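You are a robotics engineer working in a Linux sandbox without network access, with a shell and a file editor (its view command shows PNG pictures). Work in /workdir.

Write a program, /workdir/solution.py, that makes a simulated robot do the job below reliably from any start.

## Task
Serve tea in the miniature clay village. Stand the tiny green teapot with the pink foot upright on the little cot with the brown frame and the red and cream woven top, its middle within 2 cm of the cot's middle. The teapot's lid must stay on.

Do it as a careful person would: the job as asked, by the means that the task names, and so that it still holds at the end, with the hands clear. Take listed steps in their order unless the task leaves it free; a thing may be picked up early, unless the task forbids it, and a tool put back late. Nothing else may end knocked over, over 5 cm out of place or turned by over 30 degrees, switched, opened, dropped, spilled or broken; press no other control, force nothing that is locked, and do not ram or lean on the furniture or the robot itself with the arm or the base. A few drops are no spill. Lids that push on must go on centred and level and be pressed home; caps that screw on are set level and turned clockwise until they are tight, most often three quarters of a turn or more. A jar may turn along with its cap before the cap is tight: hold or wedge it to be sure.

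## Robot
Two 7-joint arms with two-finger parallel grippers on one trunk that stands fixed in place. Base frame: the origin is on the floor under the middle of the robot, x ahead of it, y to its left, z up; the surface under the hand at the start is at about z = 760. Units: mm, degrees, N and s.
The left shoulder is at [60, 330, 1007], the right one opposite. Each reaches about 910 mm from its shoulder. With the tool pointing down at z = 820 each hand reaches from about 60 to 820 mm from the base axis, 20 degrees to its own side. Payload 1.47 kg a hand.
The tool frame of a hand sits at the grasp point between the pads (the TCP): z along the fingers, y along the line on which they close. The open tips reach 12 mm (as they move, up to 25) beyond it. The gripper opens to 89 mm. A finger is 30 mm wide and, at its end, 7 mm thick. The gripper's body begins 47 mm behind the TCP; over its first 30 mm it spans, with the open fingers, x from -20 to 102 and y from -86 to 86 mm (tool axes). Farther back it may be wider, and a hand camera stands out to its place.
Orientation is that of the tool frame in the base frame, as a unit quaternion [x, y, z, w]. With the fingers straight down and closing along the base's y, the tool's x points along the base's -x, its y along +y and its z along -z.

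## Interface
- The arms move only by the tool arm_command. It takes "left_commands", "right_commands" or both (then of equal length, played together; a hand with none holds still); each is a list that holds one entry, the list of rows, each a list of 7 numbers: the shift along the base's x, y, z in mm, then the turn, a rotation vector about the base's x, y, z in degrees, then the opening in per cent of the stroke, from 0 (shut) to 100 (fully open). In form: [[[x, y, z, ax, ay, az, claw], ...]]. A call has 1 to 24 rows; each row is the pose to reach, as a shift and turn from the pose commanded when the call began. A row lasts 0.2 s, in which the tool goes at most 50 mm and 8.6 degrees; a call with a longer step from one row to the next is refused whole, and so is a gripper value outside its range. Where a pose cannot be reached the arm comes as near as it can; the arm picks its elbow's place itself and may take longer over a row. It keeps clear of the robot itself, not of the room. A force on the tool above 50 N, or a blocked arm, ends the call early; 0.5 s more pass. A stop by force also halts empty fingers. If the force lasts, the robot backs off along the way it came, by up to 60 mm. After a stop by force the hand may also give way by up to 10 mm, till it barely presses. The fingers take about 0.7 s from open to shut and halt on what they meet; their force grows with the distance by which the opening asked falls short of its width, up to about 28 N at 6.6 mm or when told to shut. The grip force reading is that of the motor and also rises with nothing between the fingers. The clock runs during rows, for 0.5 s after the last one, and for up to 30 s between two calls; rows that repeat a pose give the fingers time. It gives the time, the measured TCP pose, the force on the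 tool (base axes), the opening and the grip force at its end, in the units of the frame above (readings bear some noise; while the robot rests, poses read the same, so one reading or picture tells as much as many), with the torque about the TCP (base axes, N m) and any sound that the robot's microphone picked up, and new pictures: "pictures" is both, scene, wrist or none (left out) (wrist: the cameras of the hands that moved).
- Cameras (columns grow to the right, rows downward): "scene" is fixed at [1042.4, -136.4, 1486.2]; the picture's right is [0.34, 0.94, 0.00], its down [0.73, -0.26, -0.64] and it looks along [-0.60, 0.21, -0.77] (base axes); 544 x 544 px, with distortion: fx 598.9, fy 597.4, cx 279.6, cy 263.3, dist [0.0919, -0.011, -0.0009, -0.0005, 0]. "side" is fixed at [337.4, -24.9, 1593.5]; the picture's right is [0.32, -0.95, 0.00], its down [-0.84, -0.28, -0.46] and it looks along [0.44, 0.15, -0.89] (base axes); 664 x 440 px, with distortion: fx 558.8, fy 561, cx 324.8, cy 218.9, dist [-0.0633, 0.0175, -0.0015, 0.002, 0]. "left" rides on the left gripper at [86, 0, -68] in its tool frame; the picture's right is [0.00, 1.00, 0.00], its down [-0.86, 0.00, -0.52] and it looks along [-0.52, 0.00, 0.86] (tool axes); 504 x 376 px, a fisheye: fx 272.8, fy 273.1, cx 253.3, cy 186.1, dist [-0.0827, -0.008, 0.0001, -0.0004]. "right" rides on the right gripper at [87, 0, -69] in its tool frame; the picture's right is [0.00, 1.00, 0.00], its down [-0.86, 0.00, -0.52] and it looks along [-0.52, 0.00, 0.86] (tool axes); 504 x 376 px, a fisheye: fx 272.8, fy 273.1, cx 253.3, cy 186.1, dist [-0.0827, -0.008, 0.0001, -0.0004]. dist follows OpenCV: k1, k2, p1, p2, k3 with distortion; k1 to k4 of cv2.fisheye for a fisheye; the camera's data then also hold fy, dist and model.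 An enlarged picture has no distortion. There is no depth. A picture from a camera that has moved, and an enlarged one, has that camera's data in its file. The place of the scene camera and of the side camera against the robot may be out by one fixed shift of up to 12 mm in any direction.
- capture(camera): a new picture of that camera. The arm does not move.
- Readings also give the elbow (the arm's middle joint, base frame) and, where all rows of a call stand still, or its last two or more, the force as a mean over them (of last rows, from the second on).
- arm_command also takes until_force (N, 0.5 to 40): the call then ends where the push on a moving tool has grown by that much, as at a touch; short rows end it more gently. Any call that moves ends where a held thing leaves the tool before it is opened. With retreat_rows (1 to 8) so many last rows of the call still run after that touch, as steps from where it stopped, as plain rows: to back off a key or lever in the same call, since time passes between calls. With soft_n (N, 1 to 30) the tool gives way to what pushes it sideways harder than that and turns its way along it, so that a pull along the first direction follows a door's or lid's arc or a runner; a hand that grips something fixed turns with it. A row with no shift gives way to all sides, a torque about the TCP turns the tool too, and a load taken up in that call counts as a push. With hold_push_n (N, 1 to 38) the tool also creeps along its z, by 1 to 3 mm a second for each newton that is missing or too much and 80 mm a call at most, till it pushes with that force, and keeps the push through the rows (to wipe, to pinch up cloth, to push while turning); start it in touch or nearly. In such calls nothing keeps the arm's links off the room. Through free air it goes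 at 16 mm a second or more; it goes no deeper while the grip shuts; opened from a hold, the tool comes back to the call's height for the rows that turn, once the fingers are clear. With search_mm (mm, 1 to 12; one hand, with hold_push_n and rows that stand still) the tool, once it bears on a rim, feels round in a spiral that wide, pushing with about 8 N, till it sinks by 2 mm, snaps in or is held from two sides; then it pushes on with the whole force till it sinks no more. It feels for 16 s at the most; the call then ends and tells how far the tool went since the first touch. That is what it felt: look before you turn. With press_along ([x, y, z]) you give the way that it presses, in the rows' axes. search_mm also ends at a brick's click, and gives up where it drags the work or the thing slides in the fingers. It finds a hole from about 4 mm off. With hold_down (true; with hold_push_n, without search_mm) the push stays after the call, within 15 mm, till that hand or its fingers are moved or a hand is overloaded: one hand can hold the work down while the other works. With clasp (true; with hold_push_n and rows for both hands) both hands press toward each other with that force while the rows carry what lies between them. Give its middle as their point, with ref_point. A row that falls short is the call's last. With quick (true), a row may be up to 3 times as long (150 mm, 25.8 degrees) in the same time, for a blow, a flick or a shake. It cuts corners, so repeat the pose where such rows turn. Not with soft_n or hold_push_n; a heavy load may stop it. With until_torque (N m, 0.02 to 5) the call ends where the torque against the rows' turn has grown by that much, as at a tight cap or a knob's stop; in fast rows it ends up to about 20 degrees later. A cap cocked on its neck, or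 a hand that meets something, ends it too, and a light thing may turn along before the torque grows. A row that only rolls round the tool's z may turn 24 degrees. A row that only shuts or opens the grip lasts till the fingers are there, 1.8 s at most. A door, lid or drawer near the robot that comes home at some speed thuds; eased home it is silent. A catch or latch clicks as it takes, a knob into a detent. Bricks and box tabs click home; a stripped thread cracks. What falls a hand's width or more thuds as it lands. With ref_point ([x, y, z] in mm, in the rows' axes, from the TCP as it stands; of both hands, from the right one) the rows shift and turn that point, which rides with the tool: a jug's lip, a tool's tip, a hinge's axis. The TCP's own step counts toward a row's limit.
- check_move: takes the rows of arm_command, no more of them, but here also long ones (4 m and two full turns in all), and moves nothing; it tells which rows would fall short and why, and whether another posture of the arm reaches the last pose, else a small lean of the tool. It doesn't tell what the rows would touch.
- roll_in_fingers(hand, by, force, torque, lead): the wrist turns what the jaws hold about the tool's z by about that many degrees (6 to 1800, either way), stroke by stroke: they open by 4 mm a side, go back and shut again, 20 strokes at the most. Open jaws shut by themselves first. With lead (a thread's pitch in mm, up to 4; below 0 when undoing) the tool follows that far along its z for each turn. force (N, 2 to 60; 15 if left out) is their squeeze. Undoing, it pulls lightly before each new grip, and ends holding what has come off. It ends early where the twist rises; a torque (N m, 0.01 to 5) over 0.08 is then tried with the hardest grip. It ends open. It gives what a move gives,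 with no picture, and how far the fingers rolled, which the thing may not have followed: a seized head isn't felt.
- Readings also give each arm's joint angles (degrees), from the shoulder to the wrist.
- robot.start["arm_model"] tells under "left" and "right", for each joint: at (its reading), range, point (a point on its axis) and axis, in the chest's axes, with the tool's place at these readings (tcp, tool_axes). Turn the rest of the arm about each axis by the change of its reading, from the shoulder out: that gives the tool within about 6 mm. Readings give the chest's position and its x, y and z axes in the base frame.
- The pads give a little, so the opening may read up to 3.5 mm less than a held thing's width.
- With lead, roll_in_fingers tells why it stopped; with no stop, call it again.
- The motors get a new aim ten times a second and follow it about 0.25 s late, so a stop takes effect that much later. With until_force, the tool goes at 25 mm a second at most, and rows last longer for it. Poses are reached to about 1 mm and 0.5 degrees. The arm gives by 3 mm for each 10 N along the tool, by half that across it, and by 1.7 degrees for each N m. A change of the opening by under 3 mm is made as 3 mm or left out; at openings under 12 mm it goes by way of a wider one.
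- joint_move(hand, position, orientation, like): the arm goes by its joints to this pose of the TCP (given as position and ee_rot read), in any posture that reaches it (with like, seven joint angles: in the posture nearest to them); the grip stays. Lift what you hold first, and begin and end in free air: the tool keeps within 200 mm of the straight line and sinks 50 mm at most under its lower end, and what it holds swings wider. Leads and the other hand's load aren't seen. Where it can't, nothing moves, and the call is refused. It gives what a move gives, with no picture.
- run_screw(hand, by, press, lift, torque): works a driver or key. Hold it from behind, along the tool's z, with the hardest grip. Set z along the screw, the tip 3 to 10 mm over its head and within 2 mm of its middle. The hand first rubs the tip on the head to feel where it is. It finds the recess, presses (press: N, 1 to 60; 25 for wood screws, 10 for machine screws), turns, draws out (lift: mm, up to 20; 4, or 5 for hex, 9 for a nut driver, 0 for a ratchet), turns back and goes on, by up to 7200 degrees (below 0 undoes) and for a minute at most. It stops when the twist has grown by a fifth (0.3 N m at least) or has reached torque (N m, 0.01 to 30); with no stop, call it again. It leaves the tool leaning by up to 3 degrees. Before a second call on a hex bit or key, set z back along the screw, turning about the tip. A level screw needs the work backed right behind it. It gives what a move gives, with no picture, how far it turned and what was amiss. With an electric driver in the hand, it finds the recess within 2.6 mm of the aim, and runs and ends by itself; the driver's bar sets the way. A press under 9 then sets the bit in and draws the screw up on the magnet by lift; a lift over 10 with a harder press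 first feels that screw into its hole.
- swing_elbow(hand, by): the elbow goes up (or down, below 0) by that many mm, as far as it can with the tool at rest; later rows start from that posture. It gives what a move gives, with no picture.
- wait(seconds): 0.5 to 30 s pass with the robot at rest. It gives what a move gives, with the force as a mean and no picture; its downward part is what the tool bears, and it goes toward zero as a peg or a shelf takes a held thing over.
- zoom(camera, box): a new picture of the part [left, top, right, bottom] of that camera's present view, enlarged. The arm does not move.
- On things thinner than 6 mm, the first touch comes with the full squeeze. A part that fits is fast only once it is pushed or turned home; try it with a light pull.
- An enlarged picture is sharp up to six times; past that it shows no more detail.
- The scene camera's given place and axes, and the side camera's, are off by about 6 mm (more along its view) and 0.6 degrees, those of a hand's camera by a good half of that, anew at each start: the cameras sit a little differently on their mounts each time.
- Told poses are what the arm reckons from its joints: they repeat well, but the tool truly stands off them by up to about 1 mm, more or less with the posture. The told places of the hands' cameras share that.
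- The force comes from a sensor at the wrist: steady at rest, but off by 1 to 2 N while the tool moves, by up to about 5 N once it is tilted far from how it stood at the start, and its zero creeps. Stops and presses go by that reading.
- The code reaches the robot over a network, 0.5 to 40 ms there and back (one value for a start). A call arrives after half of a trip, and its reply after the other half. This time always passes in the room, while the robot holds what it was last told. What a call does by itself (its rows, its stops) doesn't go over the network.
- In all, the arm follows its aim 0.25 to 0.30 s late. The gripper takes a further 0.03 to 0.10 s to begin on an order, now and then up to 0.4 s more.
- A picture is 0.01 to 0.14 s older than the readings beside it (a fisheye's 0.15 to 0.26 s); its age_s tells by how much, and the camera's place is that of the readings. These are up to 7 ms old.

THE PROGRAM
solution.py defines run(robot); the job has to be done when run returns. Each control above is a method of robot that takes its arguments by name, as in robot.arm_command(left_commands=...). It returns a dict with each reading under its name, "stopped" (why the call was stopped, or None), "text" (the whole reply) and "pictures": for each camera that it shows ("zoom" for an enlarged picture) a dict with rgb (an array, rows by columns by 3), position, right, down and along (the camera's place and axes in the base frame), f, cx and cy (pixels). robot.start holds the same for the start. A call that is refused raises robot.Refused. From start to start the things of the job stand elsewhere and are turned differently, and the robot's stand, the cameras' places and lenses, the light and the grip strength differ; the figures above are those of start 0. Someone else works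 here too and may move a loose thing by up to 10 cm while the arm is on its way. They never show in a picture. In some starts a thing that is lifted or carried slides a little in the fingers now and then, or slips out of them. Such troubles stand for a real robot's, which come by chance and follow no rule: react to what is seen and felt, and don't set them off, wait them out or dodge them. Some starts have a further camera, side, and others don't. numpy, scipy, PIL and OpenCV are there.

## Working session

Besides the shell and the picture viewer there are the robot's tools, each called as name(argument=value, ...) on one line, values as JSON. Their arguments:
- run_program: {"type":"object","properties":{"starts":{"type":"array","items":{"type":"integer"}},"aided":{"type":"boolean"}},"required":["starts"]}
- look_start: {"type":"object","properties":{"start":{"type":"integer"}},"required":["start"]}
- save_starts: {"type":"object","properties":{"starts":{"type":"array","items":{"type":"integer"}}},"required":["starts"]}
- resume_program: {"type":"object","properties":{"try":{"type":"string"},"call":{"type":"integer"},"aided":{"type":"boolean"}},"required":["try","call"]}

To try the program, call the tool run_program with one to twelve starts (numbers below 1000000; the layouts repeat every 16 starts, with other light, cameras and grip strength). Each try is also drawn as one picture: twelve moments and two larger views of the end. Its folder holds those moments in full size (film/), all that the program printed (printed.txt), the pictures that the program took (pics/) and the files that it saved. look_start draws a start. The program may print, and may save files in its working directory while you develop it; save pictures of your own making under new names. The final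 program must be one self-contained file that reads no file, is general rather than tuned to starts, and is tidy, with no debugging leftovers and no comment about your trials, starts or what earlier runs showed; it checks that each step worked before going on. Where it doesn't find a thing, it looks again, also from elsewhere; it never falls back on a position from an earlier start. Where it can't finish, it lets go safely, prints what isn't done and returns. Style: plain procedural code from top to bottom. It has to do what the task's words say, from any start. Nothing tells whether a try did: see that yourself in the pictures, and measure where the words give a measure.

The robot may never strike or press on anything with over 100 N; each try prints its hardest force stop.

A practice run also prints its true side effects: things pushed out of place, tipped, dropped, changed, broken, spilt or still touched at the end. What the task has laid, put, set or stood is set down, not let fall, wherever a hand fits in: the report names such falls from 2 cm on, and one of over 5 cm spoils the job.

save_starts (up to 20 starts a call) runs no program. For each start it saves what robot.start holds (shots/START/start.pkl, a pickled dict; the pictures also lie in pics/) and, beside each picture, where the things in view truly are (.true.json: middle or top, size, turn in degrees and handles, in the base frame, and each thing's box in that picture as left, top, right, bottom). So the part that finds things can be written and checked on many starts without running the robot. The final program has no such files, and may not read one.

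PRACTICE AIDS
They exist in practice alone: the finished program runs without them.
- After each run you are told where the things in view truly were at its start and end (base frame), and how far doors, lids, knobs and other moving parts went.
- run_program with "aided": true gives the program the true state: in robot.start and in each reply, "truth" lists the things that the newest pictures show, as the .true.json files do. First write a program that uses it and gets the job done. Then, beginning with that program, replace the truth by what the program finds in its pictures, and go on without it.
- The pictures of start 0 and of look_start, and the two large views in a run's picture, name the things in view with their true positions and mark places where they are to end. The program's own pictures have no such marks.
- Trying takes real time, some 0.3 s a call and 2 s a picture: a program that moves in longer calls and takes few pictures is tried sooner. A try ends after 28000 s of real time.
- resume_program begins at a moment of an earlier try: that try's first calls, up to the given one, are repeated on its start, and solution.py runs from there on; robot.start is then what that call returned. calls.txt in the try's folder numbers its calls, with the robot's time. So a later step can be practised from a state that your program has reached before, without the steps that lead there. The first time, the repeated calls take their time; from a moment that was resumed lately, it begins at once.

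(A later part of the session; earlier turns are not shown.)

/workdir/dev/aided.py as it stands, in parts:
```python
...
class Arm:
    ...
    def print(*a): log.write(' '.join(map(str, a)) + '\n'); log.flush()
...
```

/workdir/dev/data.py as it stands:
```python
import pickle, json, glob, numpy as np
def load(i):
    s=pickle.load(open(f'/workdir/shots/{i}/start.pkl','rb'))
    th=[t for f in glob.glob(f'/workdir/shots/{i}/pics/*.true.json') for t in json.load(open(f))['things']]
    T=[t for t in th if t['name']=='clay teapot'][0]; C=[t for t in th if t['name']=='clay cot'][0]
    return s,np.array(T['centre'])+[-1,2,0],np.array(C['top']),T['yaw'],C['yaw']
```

View /workdir/pics/v.png

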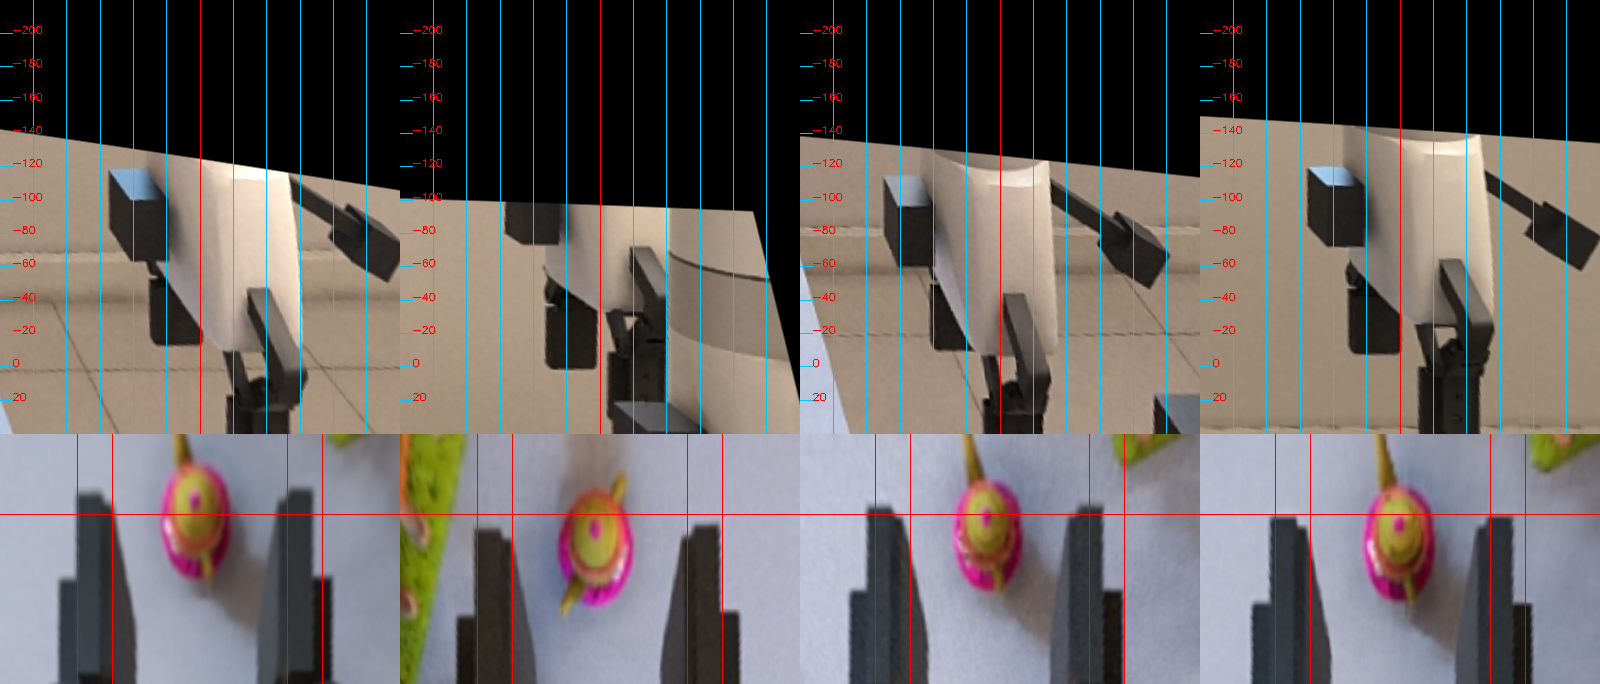

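```bash
cd /workdir; cat > dev/see.py <<'EOF'
"""Stand the little clay teapot upright on the woven cot."""
import cv2
import numpy as np
from scipy import ndimage
from scipy.spatial.transform import Rotation

UP = np.array([0.0, 0.0, 1.0])
TABLE = 760.0

# Colours as (red - green, green - blue) over the brightness; the table is (0, 0).
PINK, GREEN, CORAL = (0.50, -0.27), (0.09, 0.27), (0.30, 0.05)
BROWN, WEAVE = (0.27, 0.10), (0.19, 0.07)


# ---------------------------------------------------------------- shapes

def grid(xs, ys, z):
    x, y = np.meshgrid(xs, ys, indexing="ij")
    return np.stack([x, y, np.full(x.shape, float(z))], -1)


def resample(line, step):
    line = np.asarray(line, float)
    run = np.r_[0, np.cumsum(np.linalg.norm(np.diff(line, axis=0), axis=1))]
    at = np.linspace(0, run[-1], int(run[-1] / step) + 2)
    return np.column_stack([np.interp(at, run, column) for column in line.T])


def lathe(profile):
    """Points on the surface that a (radius, height) profile sweeps round the z axis."""
    rings = []
    for radius, height in resample(profile, 0.3):
        a = np.linspace(0, 2 * np.pi, int(20 * radius) + 4)
        rings.append(np.column_stack([radius * np.cos(a), radius * np.sin(a), np.full(len(a), height)]))
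    return np.vstack(rings)


def tube(line):
    """Points on a rod along a line of (x, y, z, radius)."""
    k = np.arange(120) + 0.5
    z = 1 - k / 60
    ball = np.column_stack([np.sqrt(1 - z * z) * np.cos(2.4 * k), np.sqrt(1 - z * z) * np.sin(2.4 * k), z])
    return np.vstack([row[:3] + row[3] * ball for row in resample(line, 0.5)])


def shape(parts, **sizes):
    points = np.vstack([part for part, _ in parts])
    colours = np.vstack([np.tile(colour, (len(part), 1)) for part, colour in parts])
    return dict(sizes, points=points, colours=colours)


def teapot_shape():
    """Origin under the middle of the foot, spout along x."""
    return shape([
        (lathe([(9, 0), (11.3, 1.2), (12, 3.2), (11.2, 5.2), (8.5, 6.4), (4, 6)]), PINK),
        (lathe([(4, 6), (6.8, 8.5), (8, 12), (8.2, 15), (7.8, 18), (7, 20.3)]), GREEN),
        (lathe([(7, 20.2), (8.3, 21.2), (8.2, 22.4), (7, 23.1), (6.1, 22.6)]), CORAL),
        (lathe([(6.1, 22.8), (6.1, 24.6), (4.6, 25.8), (4.6, 27), (3, 28.3), (1.2, 28.9)]), GREEN),
        (lathe([(1.2, 28.9), (1.5, 30.2), (1, 31.6), (0, 32)]), PINK),
        (tube([(7.5, 0, 9.5, 2.6), (11, 0, 13, 2.8), (13, 0, 17, 2.2), (15, 0, 20, 1.6), (18, 0, 22, 1.1)]), GREEN),
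        (tube([(-8, 0, 10, 1.2), (-12, 0, 10.5, 1.2), (-13.7, 0, 16, 1.2), (-12, 0, 21, 1.2), (-8, 0, 21, 1.2)]), GREEN),
    ], middle=14.0, radius=26.0, pixel=0.4, blur=0.5, border=1.5, period=360)


def cot_shape():
    """Origin on the table under the middle, long side along x."""
    corners = [(27, 15), (-27, 15), (-27, -15), (27, -15)]
    parts = [(tube([(x, y, 2, 2), (x, y, 16.5, 2.4)]), BROWN) for x, y in corners]
    parts.append((tube([(x, y, 13, 1.7) for x, y in corners + corners[:1]]), BROWN))
    parts.append((grid(np.arange(-24, 24.1, 0.5), np.arange(-15, 15.1, 0.5), 15).reshape(-1, 3), WEAVE))
    return shape(parts, middle=14.0, radius=44.0, pixel=0.8, blur=1.4, border=5.0, period=180)


TEAPOT, COT = teapot_shape(), cot_shape()


def yawed(degrees):
    return Rotation.from_euler("z", degrees, degrees=True)


# ---------------------------------------------------------------- pictures

def project(picture, points):
    """Pixels of base-frame points; what the lens can't see lands far outside the picture."""
    rays = np.asarray(points, float) - picture["position"]
    x, y, z = (rays @ np.asarray(picture[axis]) for axis in ("right", "down", "along"))
    side = np.hypot(x, y) + 1e-9
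    angle = np.arctan2(side, z)
    k = picture.get("dist")
    if picture.get("model") == "fisheye":
        bent = angle * (1 + k[0] * angle**2 + k[1] * angle**4 + k[2] * angle**6 + k[3] * angle**8)
        a, b, visible = x / side * bent, y / side * bent, angle < 1.0
    else:
        a, b, visible = x / np.maximum(z, 1), y / np.maximum(z, 1), angle < 1.15
        if k is not None:
            r2 = a * a + b * b
            radial = 1 + k[0] * r2 + k[1] * r2**2 + k[4] * r2**3
            a, b, visible = (a * radial + 2 * k[2] * a * b + k[3] * (r2 + 2 * a * a),
                             b * radial + 2 * k[3] * a * b + k[2] * (r2 + 2 * b * b), angle < 0.85)
    pixels = np.stack([picture["f"] * a + picture["cx"], picture.get("fy", picture["f"]) * b + picture["cy"]], -1)
    return np.where(visible[..., None], pixels, -1000.0)


def sample(picture, points, blur=0.0):
    """The picture's colours at a 2-D array of points (black where it doesn't show them)."""
    rgb = picture["rgb"].astype(np.float32)
    if blur > 0.4:
        rgb = cv2.GaussianBlur(rgb, (0, 0), blur)
    pixels = project(picture, points).astype(np.float32)
    return cv2.remap(rgb, pixels[..., 0], pixels[..., 1], cv2.INTER_LINEAR)


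def table_colour(picture):
    """The colour that the bare table has in this picture, which stands for white."""
    rgb = sample(picture, grid(np.arange(520, 860, 6), np.arange(-330, 330, 6), TABLE)).reshape(-1, 3)
    rgb = rgb[rgb.sum(1) > 0]
    if len(rgb) < 50:
        rgb = picture["rgb"].reshape(-1, 3)
    brightness = rgb.sum(1)
    return np.maximum(np.median(rgb[brightness >= 0.6 * np.percentile(brightness, 75)], axis=0), 1.0)


def read_colours(picture, points, blur=0.0):
    """Chroma at the points, and where they show something black (a finger, or nothing at all)."""
    rgb = (sample(picture, points, blur) / picture["white"]).astype(np.float32)
    chroma = (rgb[..., :2] - rgb[..., 1:]) / (rgb.sum(-1, keepdims=True) + 0.15)
    black = (rgb.max(-1) < 0.5) & (np.linalg.norm(chroma, axis=-1) < 0.14)
    return chroma, black


def likeness(chroma, colour):
    """From 0 to 1: how nearly the chroma has the hue of a colour, and is strong enough to tell."""
    unit = np.asarray(colour) / np.linalg.norm(colour)
    strength = np.linalg.norm(chroma, axis=-1)
    hue = (chroma @ unit) / (strength + 1e-6)
    return np.clip((hue - 0.85) / 0.1, 0, 1) * np.clip(strength / (0.4 * np.linalg.norm(colour)) - 0.5, 0, 1)


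def match(picture, model, spot, turns, span):
    """Render the model in each turn and slide it over the picture, up to span mm from spot.

    Returns the best likeness, the model's origin there (as high as spot) and the index of the turn.
    """
    eye, pixel = picture["position"], model["pixel"]
    middle = spot + model["middle"] * UP
    distance = np.linalg.norm(middle - eye)
    along = (middle - eye) / distance
    across = np.cross(picture["down"], along)
    across /= np.linalg.norm(across)
    down = np.cross(along, across)
    half, shift = int(model["radius"] / pixel), int(span / pixel)
    steps = np.arange(-half - shift, half + shift + 1) * pixel
    plane = middle + steps[None, :, None] * across + steps[:, None, None] * down
    source_pixel = distance / picture["f"]
    chroma, black = read_colours(picture, plane, model["blur"] / source_pixel)
    shown = (~black).astype(np.float32)
    chroma *= shown[..., None]
    energy = (chroma**2).sum(-1)
    blur = np.hypot(model["blur"], 0.7 * source_pixel) / pixel
    border = cv2.getStructuringElement(cv2.MORPH_ELLIPSE, (2 * int(model["border"] / pixel) + 1,) * 2)
    best = (-1.0, spot, 0)
    for index, turn in enumerate(turns):
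        rays = turn.apply(model["points"] - model["middle"] * UP) + middle - eye
        depth = rays @ along
        order = np.argsort(-depth)
        rows, columns = (np.clip(np.rint(rays @ axis * distance / depth / pixel).astype(int) + half, 0, 2 * half)[order]
                         for axis in (down, across))
        image = np.zeros((2 * half + 1, 2 * half + 1, 2), np.float32)
        image[rows, columns] = model["colours"][order]
        mask = cv2.dilate(image.any(-1).astype(np.float32), border)
        image = cv2.GaussianBlur(image, (0, 0), blur) * mask[..., None]
        own = (image**2).sum(-1)
        product = cv2.matchTemplate(chroma, image, cv2.TM_CCORR)
        seen = cv2.matchTemplate(energy, mask, cv2.TM_CCORR)
        expected = cv2.matchTemplate(shown, own, cv2.TM_CCORR)
        least = model.get("least", 0.7) * own.sum()
        score = product / np.sqrt(np.maximum(seen, 0.2 * least) * np.maximum(expected, least))
        row, column = np.unravel_index(score.argmax(), score.shape)
        if score[row, column] > best[0]:
            ray = plane[row + half, column + half] - eye
            found = eye + ray * (middle[2] - eye[2]) / ray[2]
            best = (float(score[row, column]), found - model["middle"] * UP, index)
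    return best


def fit(picture, model, spot, span):
    """Likeness, place and yaw of the model standing upright near spot."""
    yaws = np.arange(0, model["period"], 15.0)
    _, spot, index = match(picture, model, spot, [yawed(yaw) for yaw in yaws], span)
    yaws = yaws[index] + np.arange(-9, 10, 3.0)
    score, spot, index = match(picture, model, spot, [yawed(yaw) for yaw in yaws], 4)
    return score, spot, yaws[index]


def candidates(picture, model):
    """Places on the table whose colours hint at the model, the likeliest first."""
    points = grid(np.arange(380, 1020, 2), np.arange(-520, 520, 2), TABLE + model["middle"])
    chroma, _ = read_colours(picture, points, 0.7)
    if model is TEAPOT:
        pink, green = (ndimage.gaussian_filter(likeness(chroma, colour), 4) for colour in (PINK, GREEN))
        hint = np.minimum(pink, green)
    else:
        warm = likeness(chroma, WEAVE)
        hint = ndimage.gaussian_filter(warm, 5) - 1.5 * ndimage.gaussian_filter(warm, 18)
    peaks = (hint == ndimage.maximum_filter(hint, 15)) & (hint > 0.02)
    spots = points[peaks][np.argsort(-hint[peaks])][:6] - model["middle"] * UP
    yaws = [yawed(yaw) for yaw in range(0, model["period"], 30)]
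    return sorted((match(picture, model, spot, yaws, 14)[:2] for spot in spots), key=lambda fitted: -fitted[0])
EOF
cat > dev/t1.py <<'EOF'
import sys,glob,time; sys.path.insert(0,'dev')
from data import *; from see import *
D=sorted(glob.glob('runs/00[89]_start*'))
cols={k:[] for k in ('pink','green','coral','brown','weave')}
for d in D:
    o=pickle.load(open(d+'/views.pkl','rb')); line=d[5:]
    for k in ['scene_pot','side_pot','high','pre','open','released','after','scene_cot','side_cot','standoff']:
        v=o[k]; z=v['zoom']
        if z is None: continue
        z['white']=table_colour(v['full'])
        if k.endswith('cot') or k=='standoff':
            t=v['truth']['clay cot']; P=np.array(t['top'])-[0,0,15]; m=COT; y=t['yaw']
        else:
            t=v['truth']['clay teapot']; y=t['yaw']; P=np.array(t['centre'])-[2.1*np.cos(np.radians(y))+.4,2.1*np.sin(np.radians(y)),11.4]; m=TEAPOT
        sc,sp,yaw=fit(z,m,P,25 if k[0]=='s' else 10)
        line+=f' |{sc:.2f} {np.linalg.norm((sp-P)[:2]):.0f} {(yaw-y+m["period"]/2)%m["period"]-m["period"]/2:.0f}'
        def col(pts): return read_colours(z,(yawed(yaw).apply(np.array(pts,float))+sp)[None],3)[0][0].mean(0)
        if k=='pre':
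            cols['pink'].append(col([(0,10.7,5.5),(0,-10.7,5.5)])); cols['green'].append(col([(0,4,27.5),(0,-4,27.5),(4,0,27.5),(-4,0,27.5)])); cols['coral'].append(col([(0,7.3,23),(0,-7.3,23)]))
        if k=='standoff':
            cols['brown'].append(col([(27,0,14.5),(-27,0,14.5),(27,15,18),(27,-15,18)])); cols['weave'].append(col(grid(np.arange(-20,20),np.arange(-10,10),15).reshape(-1,3)))
    print(line)
for k,v in cols.items(): print(k,np.round(np.mean(v,0),2),np.round(np.std(v,0),2))
EOF
time python3 dev/t1.py
```

```text
008_start0 |0.97 10 -1 |0.97 1 -1 |0.94 4 -1 |0.92 4 -1 |0.91 5 -1 |0.90 5 2 |0.91 6 2 |0.96 11 0 |0.96 1 0 |0.94 1 0
008_start10 |0.97 8 179 |0.95 1 -1 |0.95 2 -1 |0.94 3 -1 |0.96 2 -1 |0.94 2 1 |0.93 2 1 |0.96 7 0 |0.96 3 0 |0.96 3 0
009_start1 |0.97 10 -1 |0.96 17 -1 |0.96 4 -1 |0.96 5 -1 |0.96 4 -1 |0.94 4 0 |0.94 4 0 |0.96 11 0 |0.95 17 0 |0.95 3 0
009_start11 |0.96 17 -1 |0.96 14 -1 |0.96 3 -1 |0.96 3 -1 |0.97 2 -1 |0.95 2 2 |0.95 2 2 |0.96 14 0 |0.96 12 0 |0.96 3 0
009_start12 |0.97 7 2 |0.97 16 -1 |0.96 1 -1 |0.95 2 -1 |0.97 2 -1 |0.95 1 -1 |0.94 2 -1 |0.96 9 0 |0.95 18 -3 |0.96 1 0
009_start13 |0.96 3 -1 |0.97 7 -1 |0.96 1 -1 |0.95 2 -1 |0.97 1 -1 |0.95 1 -1 |0.94 1 -1 |0.95 6 0 |0.96 6 0 |0.96 1 0
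009_start2 |0.97 11 -1 |0.96 4 -1 |0.96 2 -1 |0.95 2 -1 |0.96 2 -1 |0.95 2 0 |0.94 2 0 |0.95 15 0 |0.95 5 0 |0.95 1 0
009_start3 |0.97 13 -1 |0.97 14 -1 |0.94 3 -1 |0.92 4 -1 |0.91 4 -1 |0.90 4 0 |0.92 5 0 |0.96 11 0 |0.95 14 0 |0.93 3 0
009_start4 |0.97 3 -1 |0.97 6 -1 |0.96 6 -1 |0.96 5 -1 |0.96 5 2 |0.94 6 2 |0.93 6 -1 |0.96 4 0 |0.96 5 0 |0.96 6 0
009_start5 |0.97 11 -1 |0.97 5 2 |0.95 1 -1 |0.95 2 -1 |0.95 1 -1 |0.94 1 1 |0.94 1 1 |0.92 13 0 |0.96 7 0 |0.95 1 0
009_start6 |0.97 18 -1 |0.97 10 2 |0.96 1 -1 |0.95 1 2 |0.97 1 -1 |0.94 1 3 |0.94 1 3 |0.97 24 0 |0.97 11 0 |0.97 1 0
009_start7 |0.97 14 -1 |0.97 6 -1 |0.95 0 -1 |0.95 3 -1 |0.96 2 2 |0.95 3 2 |0.94 2 2 |0.95 22 0 |0.96 5 0 |0.96 2 0
009_start8 |0.97 2 -1 |0.96 3 2 |0.96 4 -1 |0.96 5 -1 |0.97 4 -1 |0.95 4 0 |0.95 4 0 |0.96 4 0 |0.96 4 0 |0.96 3 0
009_start9 |0.97 8 -1 |0.96 8 -1 |0.96 3 -1 |0.95 5 -1 |0.97 3 -1 |0.94 3 0 |0.94 3 0 |0.95 10 0 |0.95 6 0 |0.95 4 0
pink [ 0.51 -0.22] [0.05 0.02]
green [0.07 0.25] [0.01 0.  ]
coral [0.33 0.03] [0.01 0.01]
brown [0.23 0.1 ] [0.04 0.02]
weave [0.14 0.05] [0.01 0.  ]
real	0m41.317s
user	0m51.632s
sys	0m0.423s
```

```bash
cd /workdir; python3 - <<'EOF'
s=open('dev/see.py').read()
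s=s.replace("(0.50, -0.27), (0.09, 0.27), (0.30, 0.05)","(0.51, -0.22), (0.07, 0.25), (0.33, 0.03)").replace("(0.27, 0.10), (0.19, 0.07)","(0.24, 0.10), (0.14, 0.05)")
open('dev/see.py','w').write(s)
EOF
cat > dev/t2.py <<'EOF'
import sys,glob,time; sys.path.insert(0,'dev')
from data import *; from see import *
from multiprocessing import Pool
cv2.setNumThreads(1)
def one(i):
    s,T,C,_,_=load(i); out=[]
    for cam in ('scene','side'):
        p=s['pictures'][cam]; p['white']=table_colour(p)
        for m,P,n in ((TEAPOT,T,'pot'),(COT,C,'cot')):
            c=candidates(p,m); hit=[k for k,(sc,sp) in enumerate(c) if np.linalg.norm((sp-P)[:2])<32]
            out.append((i,cam,n,hit[0] if hit else -1,c[hit[0]][0] if hit else 0,max([sc for k,(sc,sp) in enumerate(c) if k not in hit],default=0),[np.round(sp[:2]-T[:2]) for k,(sc,sp) in enumerate(c) if k not in hit][:1]))
    return out
R=sum(Pool(2).map(one,range(96)),[])
for n in ('pot','cot'):
    r=[x for x in R if x[2]==n]
    print(n,'true',np.round(np.percentile([x[4] for x in r if x[3]>=0],[0,5,50]),2),'false',np.round(np.percentile([x[5] for x in r],[50,95,100]),2))
    for x in r:
        if x[3]!=0: print(x[:4],round(x[4],2),round(x[5],2),x[6])
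EOF
export OMP_NUM_THREADS=1 OPENBLAS_NUM_THREADS=1; time python3 dev/t2.py
cat > dev/t3.py <<'EOF'
import sys,glob,time; sys.path.insert(0,'dev')
from data import *; from see import *
def corners(picture, position, rotation, width):
    across, ahead = np.arange(-36, 36, 0.2), np.arange(0, 40, 0.2)
    local = grid(across, ahead, 15)[..., [2, 0, 1]]
    value = (sample(picture, local @ rotation.as_matrix().T + position) / picture['white']).max(-1)
    labels, _ = ndimage.label(value < 0.6)
    out=[]
    for side in (-1, 1):
        seeds = labels[np.abs(across - side * (width / 2 + 3)) < 4, 0]
        finger = labels == np.bincount(seeds[seeds>0]).argmax()
        reach = np.where(finger, ahead, 0).max(1)
        tip = np.median(reach[reach > reach.max() - 1.5])
        rows = finger[:, (ahead > tip - 12) & (ahead < tip - 3)]
        edge = side * np.median(np.where(rows, side * across[:, None], -99).max(0))
        out.append((edge, tip))
    return np.array(out)
A=[]
for d in sorted(glob.glob('runs/00[89]_start*')):
    o=pickle.load(open(d+'/views.pkl','rb')); line=d[5:]
    for k in ('pre','open','released'):
        v=o[k]; p=v['full']; p['white']=table_colour(p); pos,q,w=v['pose']; pos=np.array(pos); R=Rotation.from_quat(q)
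        c=corners(p,pos,R,w)
        eye=R.inv().apply(p['position']-pos)
        scale=(w+2*6.6)/(c[1,0]-c[0,0])
        true=np.array([15,0,24.0])-scale*(np.array([15,*c.mean(0)])-eye)
        z=dict(v['zoom'],white=p['white']); z['position']=z['position']+R.apply(true-eye)
        t=v['truth']['clay teapot']; y=t['yaw']; P=np.array(t['centre'])-[2.1*np.cos(np.radians(y))+.4,2.1*np.sin(np.radians(y)),11.4]
        sc,sp,yaw=fit(z,TEAPOT,P,10); e=sp-P; side=R.apply([0,1,0]); fw=np.cross(UP,side)
        A.append([(c[1,0]-c[0,0]-w)/2,*c.mean(0),e@fw,e@side])
        line+=f' | {np.round(true-eye,1)} {c[0,1]-c[1,1]:.1f} {sc:.2f} s{e@fw:.1f} y{e@side:.1f}'
    print(line)
print(np.mean(A,0),np.std(A,0))
EOF
python3 dev/t3.py
```

```text
pot true [0.94 0.95 0.96] false [0.83 0.87 0.89]
(1, 'side', 'pot', -1) 0 0.86 [array([ -49., -229.])]
(2, 'side', 'pot', -1) 0 0.85 [array([123., 113.])]
(3, 'side', 'pot', -1) 0 0.86 [array([ -30., -226.])]
(4, 'side', 'pot', -1) 0 0.86 [array([ -39., -244.])]
(5, 'side', 'pot', -1) 0 0.87 [array([200., 505.])]
(7, 'side', 'pot', -1) 0 0.89 [array([ -40., -245.])]
(9, 'side', 'pot', -1) 0 0.86 [array([ -45., -313.])]
(10, 'side', 'pot', -1) 0 0.87 [array([ -36., -243.])]
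(11, 'side', 'pot', -1) 0 0.89 [array([ -50., -240.])]
(12, 'side', 'pot', -1) 0 0.85 [array([ -29., -281.])]
(13, 'side', 'pot', -1) 0 0.88 [array([ -39., -420.])]
(15, 'side', 'pot', -1) 0 0.86 [array([ -40., -298.])]
(16, 'side', 'pot', -1) 0 0.85 [array([ -34., -236.])]
(17, 'side', 'pot', -1) 0 0.84 [array([ -32., -308.])]
(18, 'side', 'pot', -1) 0 0.83 [array([ -49., -413.])]
(19, 'side', 'pot', -1) 0 0.84 [array([ -42., -249.])]
(20, 'side', 'pot', -1) 0 0.85 [array([ -48., -246.])]
(21, 'side', 'pot', -1) 0 0.85 [array([ -39., -417.])]
(22, 'side', 'pot', -1) 0 0.86 [array([ -45., -408.])]
(25, 'side', 'pot', -1) 0 0.86 [array([ -33., -238.])]
(26, 'side', 'pot', -1) 0 0.87 [array([ -32., -256.])]
(27, 'side', 'pot', -1) 0 0.86 [array([ -36., -253.])]
(28, 'side', 'pot', -1) 0 0.87 [array([244., 490.])]
(29, 'scene', 'pot', -1) 0 0.8 [array([ -54., -314.])]
(29, 'side', 'pot', -1) 0 0.85 [array([ -41., -249.])]
(30, 'side', 'pot', -1) 0 0.84 [array([ -68., -408.])]
(31, 'side', 'pot', -1) 0 0.86 [array([ -30., -309.])]
(32, 'side', 'pot', -1) 0 0.89 [array([228., 505.])]
(33, 'side', 'pot', -1) 0 0.84 [array([ -27., -242.])]
(36, 'side', 'pot', -1) 0 0.86 [array([ -36., -238.])]
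(37, 'side', 'pot', -1) 0 0.87 [array([ -45., -233.])]
(38, 'side', 'pot', -1) 0 0.83 [array([ -47., -248.])]
(40, 'side', 'pot', -1) 0 0.87 [array([ -48., -313.])]
(41, 'side', 'pot', -1) 0 0.84 [array([225., 521.])]
(42, 'side', 'pot', -1) 0 0.84 [array([ -40., -415.])]
(44, 'side', 'pot', -1) 0 0.82 [array([ -38., -421.])]
(47, 'side', 'pot', -1) 0 0.87 [array([ -38., -237.])]
(48, 'scene', 'pot', -1) 0 0.85 [array([ -33., -398.])]
(51, 'side', 'pot', -1) 0 0.86 [array([ -49., -306.])]
(52, 'side', 'pot', -1) 0 0.82 [array([ -54., -308.])]
(53, 'side', 'pot', -1) 0 0.86 [array([ -50., -246.])]
(54, 'side', 'pot', -1) 0 0.85 [array([ -53., -233.])]
(56, 'side', 'pot', -1) 0 0.82 [array([ -30., -279.])]
(59, 'side', 'pot', -1) 0 0.85 [array([ -26., -396.])]
(60, 'side', 'pot', -1) 0 0.83 [array([ -47., -245.])]
(61, 'side', 'pot', -1) 0 0.84 [array([ -40., -249.])]
(62, 'side', 'pot', -1) 0 0.85 [array([ -39., -241.])]
(63, 'side', 'pot', -1) 0 0.87 [array([ -53., -245.])]
(65, 'side', 'pot', -1) 0 0.85 [array([ -27., -243.])]
(66, 'side', 'pot', -1) 0 0.83 [array([ -48., -432.])]
(67, 'side', 'pot', -1) 0 0.82 [array([ -32., -281.])]
(68, 'side', 'pot', -1) 0 0.86 [array([ -34., -252.])]
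(69, 'side', 'pot', -1) 0 0.86 [array([ -40., -285.])]
(70, 'side', 'pot', -1) 0 0.86 [array([ -29., -236.])]
(71, 'side', 'pot', -1) 0 0.87 [array([ -44., -270.])]
(73, 'side', 'pot', -1) 0 0.85 [array([226., 502.])]
(74, 'side', 'pot', -1) 0 0.84 [array([ -45., -288.])]
(76, 'side', 'pot', -1) 0 0.89 [array([241., 489.])]
(77, 'side', 'pot', -1) 0 0.87 [array([ -23., -304.])]
(78, 'side', 'pot', -1) 0 0.86 [array([ -44., -234.])]
(79, 'side', 'pot', -1) 0 0.86 [array([ -37., -269.])]
(81, 'side', 'pot', -1) 0 0.86 [array([ -34., -321.])]
(82, 'side', 'pot', -1) 0 0.83 [array([ -45., -273.])]
(83, 'scene', 'pot', -1) 0 0.84 [array([ -51., -405.])]
(84, 'side', 'pot', -1) 0 0.83 [array([ -49., -282.])]
(85, 'side', 'pot', -1) 0 0.84 [array([ -54., -232.])]
(87, 'side', 'pot', -1) 0 0.89 [array([ -35., -243.])]
(88, 'side', 'pot', -1) 0 0.87 [array([ -24., -224.])]
(90, 'side', 'pot', -1) 0 0.84 [array([ -46., -412.])]
(91, 'side', 'pot', -1) 0 0.88 [array([ -25., -234.])]
(93, 'side', 'pot', -1) 0 0.84 [array([ -31., -249.])]
(94, 'side', 'pot', -1) 0 0.88 [array([ -36., -239.])]
(95, 'side', 'pot', -1) 0 0.85 [array([ -37., -310.])]
cot true [0.72 0.93 0.96] false [0.85 0.9  0.95]
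(14, 'scene', 'cot', 1) 0.83 0.85 [array([-193.,  545.])]
(58, 'scene', 'cot', 2) 0.72 0.84 [array([124., -22.])]
(79, 'scene', 'cot', -1) 0 0.95 [array([-263.,   69.])]
008_start0 | [ 1.7 -1.  -7. ] 1.2 0.95 s-0.0 y0.8 | [ 0.7 -0.7 -6. ] 1.1 0.95 s0.8 y0.8 | [ 1.9 -1.3 -8.5] 3.4 0.95 s0.0 y-0.4
008_start10 | [-1.  -0.7  3.8] 0.6 0.92 s-0.8 y-0.0 | [-1.6 -1.1  4. ] 0.6 0.94 s1.2 y0.4 | [ 30.   10.  -44.6] -10.9 0.72 s-1.3 y-8.0
009_start1 | [-1.7 -0.8  7.9] 0.4 0.95 s-0.4 y0.8 | [-14.    4.   18.8] 9.9 0.78 s0.4 y4.0 | [-1.4 -0.7  3.8] 0.0 0.94 s-2.0 y-0.4
009_start11 | [-1.7 -1.3  4.2] 0.8 0.96 s-1.6 y-0.0 | [-2.6 -0.7  5.5] 1.0 0.96 s0.4 y-0.4 | [-1.4 -1.3  3.7] 2.7 0.95 s-0.4 y-1.2
009_start12 | [-1.4  0.9  4.4] 0.4 0.96 s0.0 y0.4 | [-12.8   4.8  14.8] 9.4 0.80 s0.1 y3.6 | [-1.4  1.1  2.2] 4.2 0.94 s-0.8 y0.0
009_start13 | [-2.7 -0.6  4.3] 1.6 0.95 s-0.8 y1.2 | [-15.3   3.8  16. ] 14.8 0.78 s-0.8 y3.6 | [-2.8 -0.8  4.9] 1.8 0.94 s1.2 y0.4
009_start2 | [-2.3 -1.4  2.7] 0.2 0.95 s-0.0 y0.4 | [-2.8 -1.2  3.1] 0.6 0.95 s0.8 y0.8 | [-2.4 -1.4  1.5] 2.6 0.94 s0.0 y0.0
009_start3 | [ 2.6 -3.1 -5.1] 0.6 0.95 s-0.4 y1.2 | [ 2.3 -3.  -4.5] 0.6 0.96 s0.8 y0.0 | [ 2.9 -3.  -8.9] 0.0 0.95 s-1.6 y0.4
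009_start4 | [-3.5  4.8  4.7] -0.1 0.95 s-0.8 y0.0 | [-10.    6.7   9.2] 8.2 0.90 s-0.4 y1.6 | [-3.2  5.1  2.8] 3.4 0.94 s-0.4 y-0.4
009_start5 | [ 0.9 -1.7 -0.8] 0.4 0.96 s-0.8 y-0.4 | [-14.3   4.1  12.7] 16.2 0.76 s-0.7 y5.2 | [ 0.4 -1.8 -1.3] 2.6 0.95 s0.0 y-0.8
009_start6 | [-3.4  0.6  4.1] 3.8 0.96 s0.4 y0.4 | [-13.9   4.5  16.8] 6.9 0.80 s1.2 y3.6 | [ 514.7   35.8 -754.5] 0.0 0.72 s3.3 y11.6
009_start7 | [-5.2 -2.1  3.1] 0.2 0.95 s0.8 y-1.2 | [-5.9 -2.2  4. ] 0.2 0.94 s0.8 y-0.4 | [-5.  -2.7  3.1] -0.2 0.94 s0.8 y-0.4
009_start8 | [-0.9 -3.3  2.3] 0.4 0.96 s-0.0 y1.6 | [-1.7 -3.5  2.7] 0.6 0.96 s0.8 y0.4 | [-2.  -3.   0.2] 0.0 0.95 s-0.8 y0.4
009_start9 | [-1.6 -2.1  4.7] 0.6 0.94 s-1.2 y2.4 | [-16.    3.5  20.4] 7.2 0.69 s1.6 y5.2 | [-0.7 -1.4  3.7] 1.6 0.94 s0.4 y1.2
[ 7.30238095e+00 -3.69047619e-01  2.51261905e+01 -3.61553792e-03
  9.12609383e-01] [4.28927167 3.29577566 3.20199413 0.99330835 2.65141014]
real	1m59.071s
user	3m47.038s
sys	0m3.609s
```

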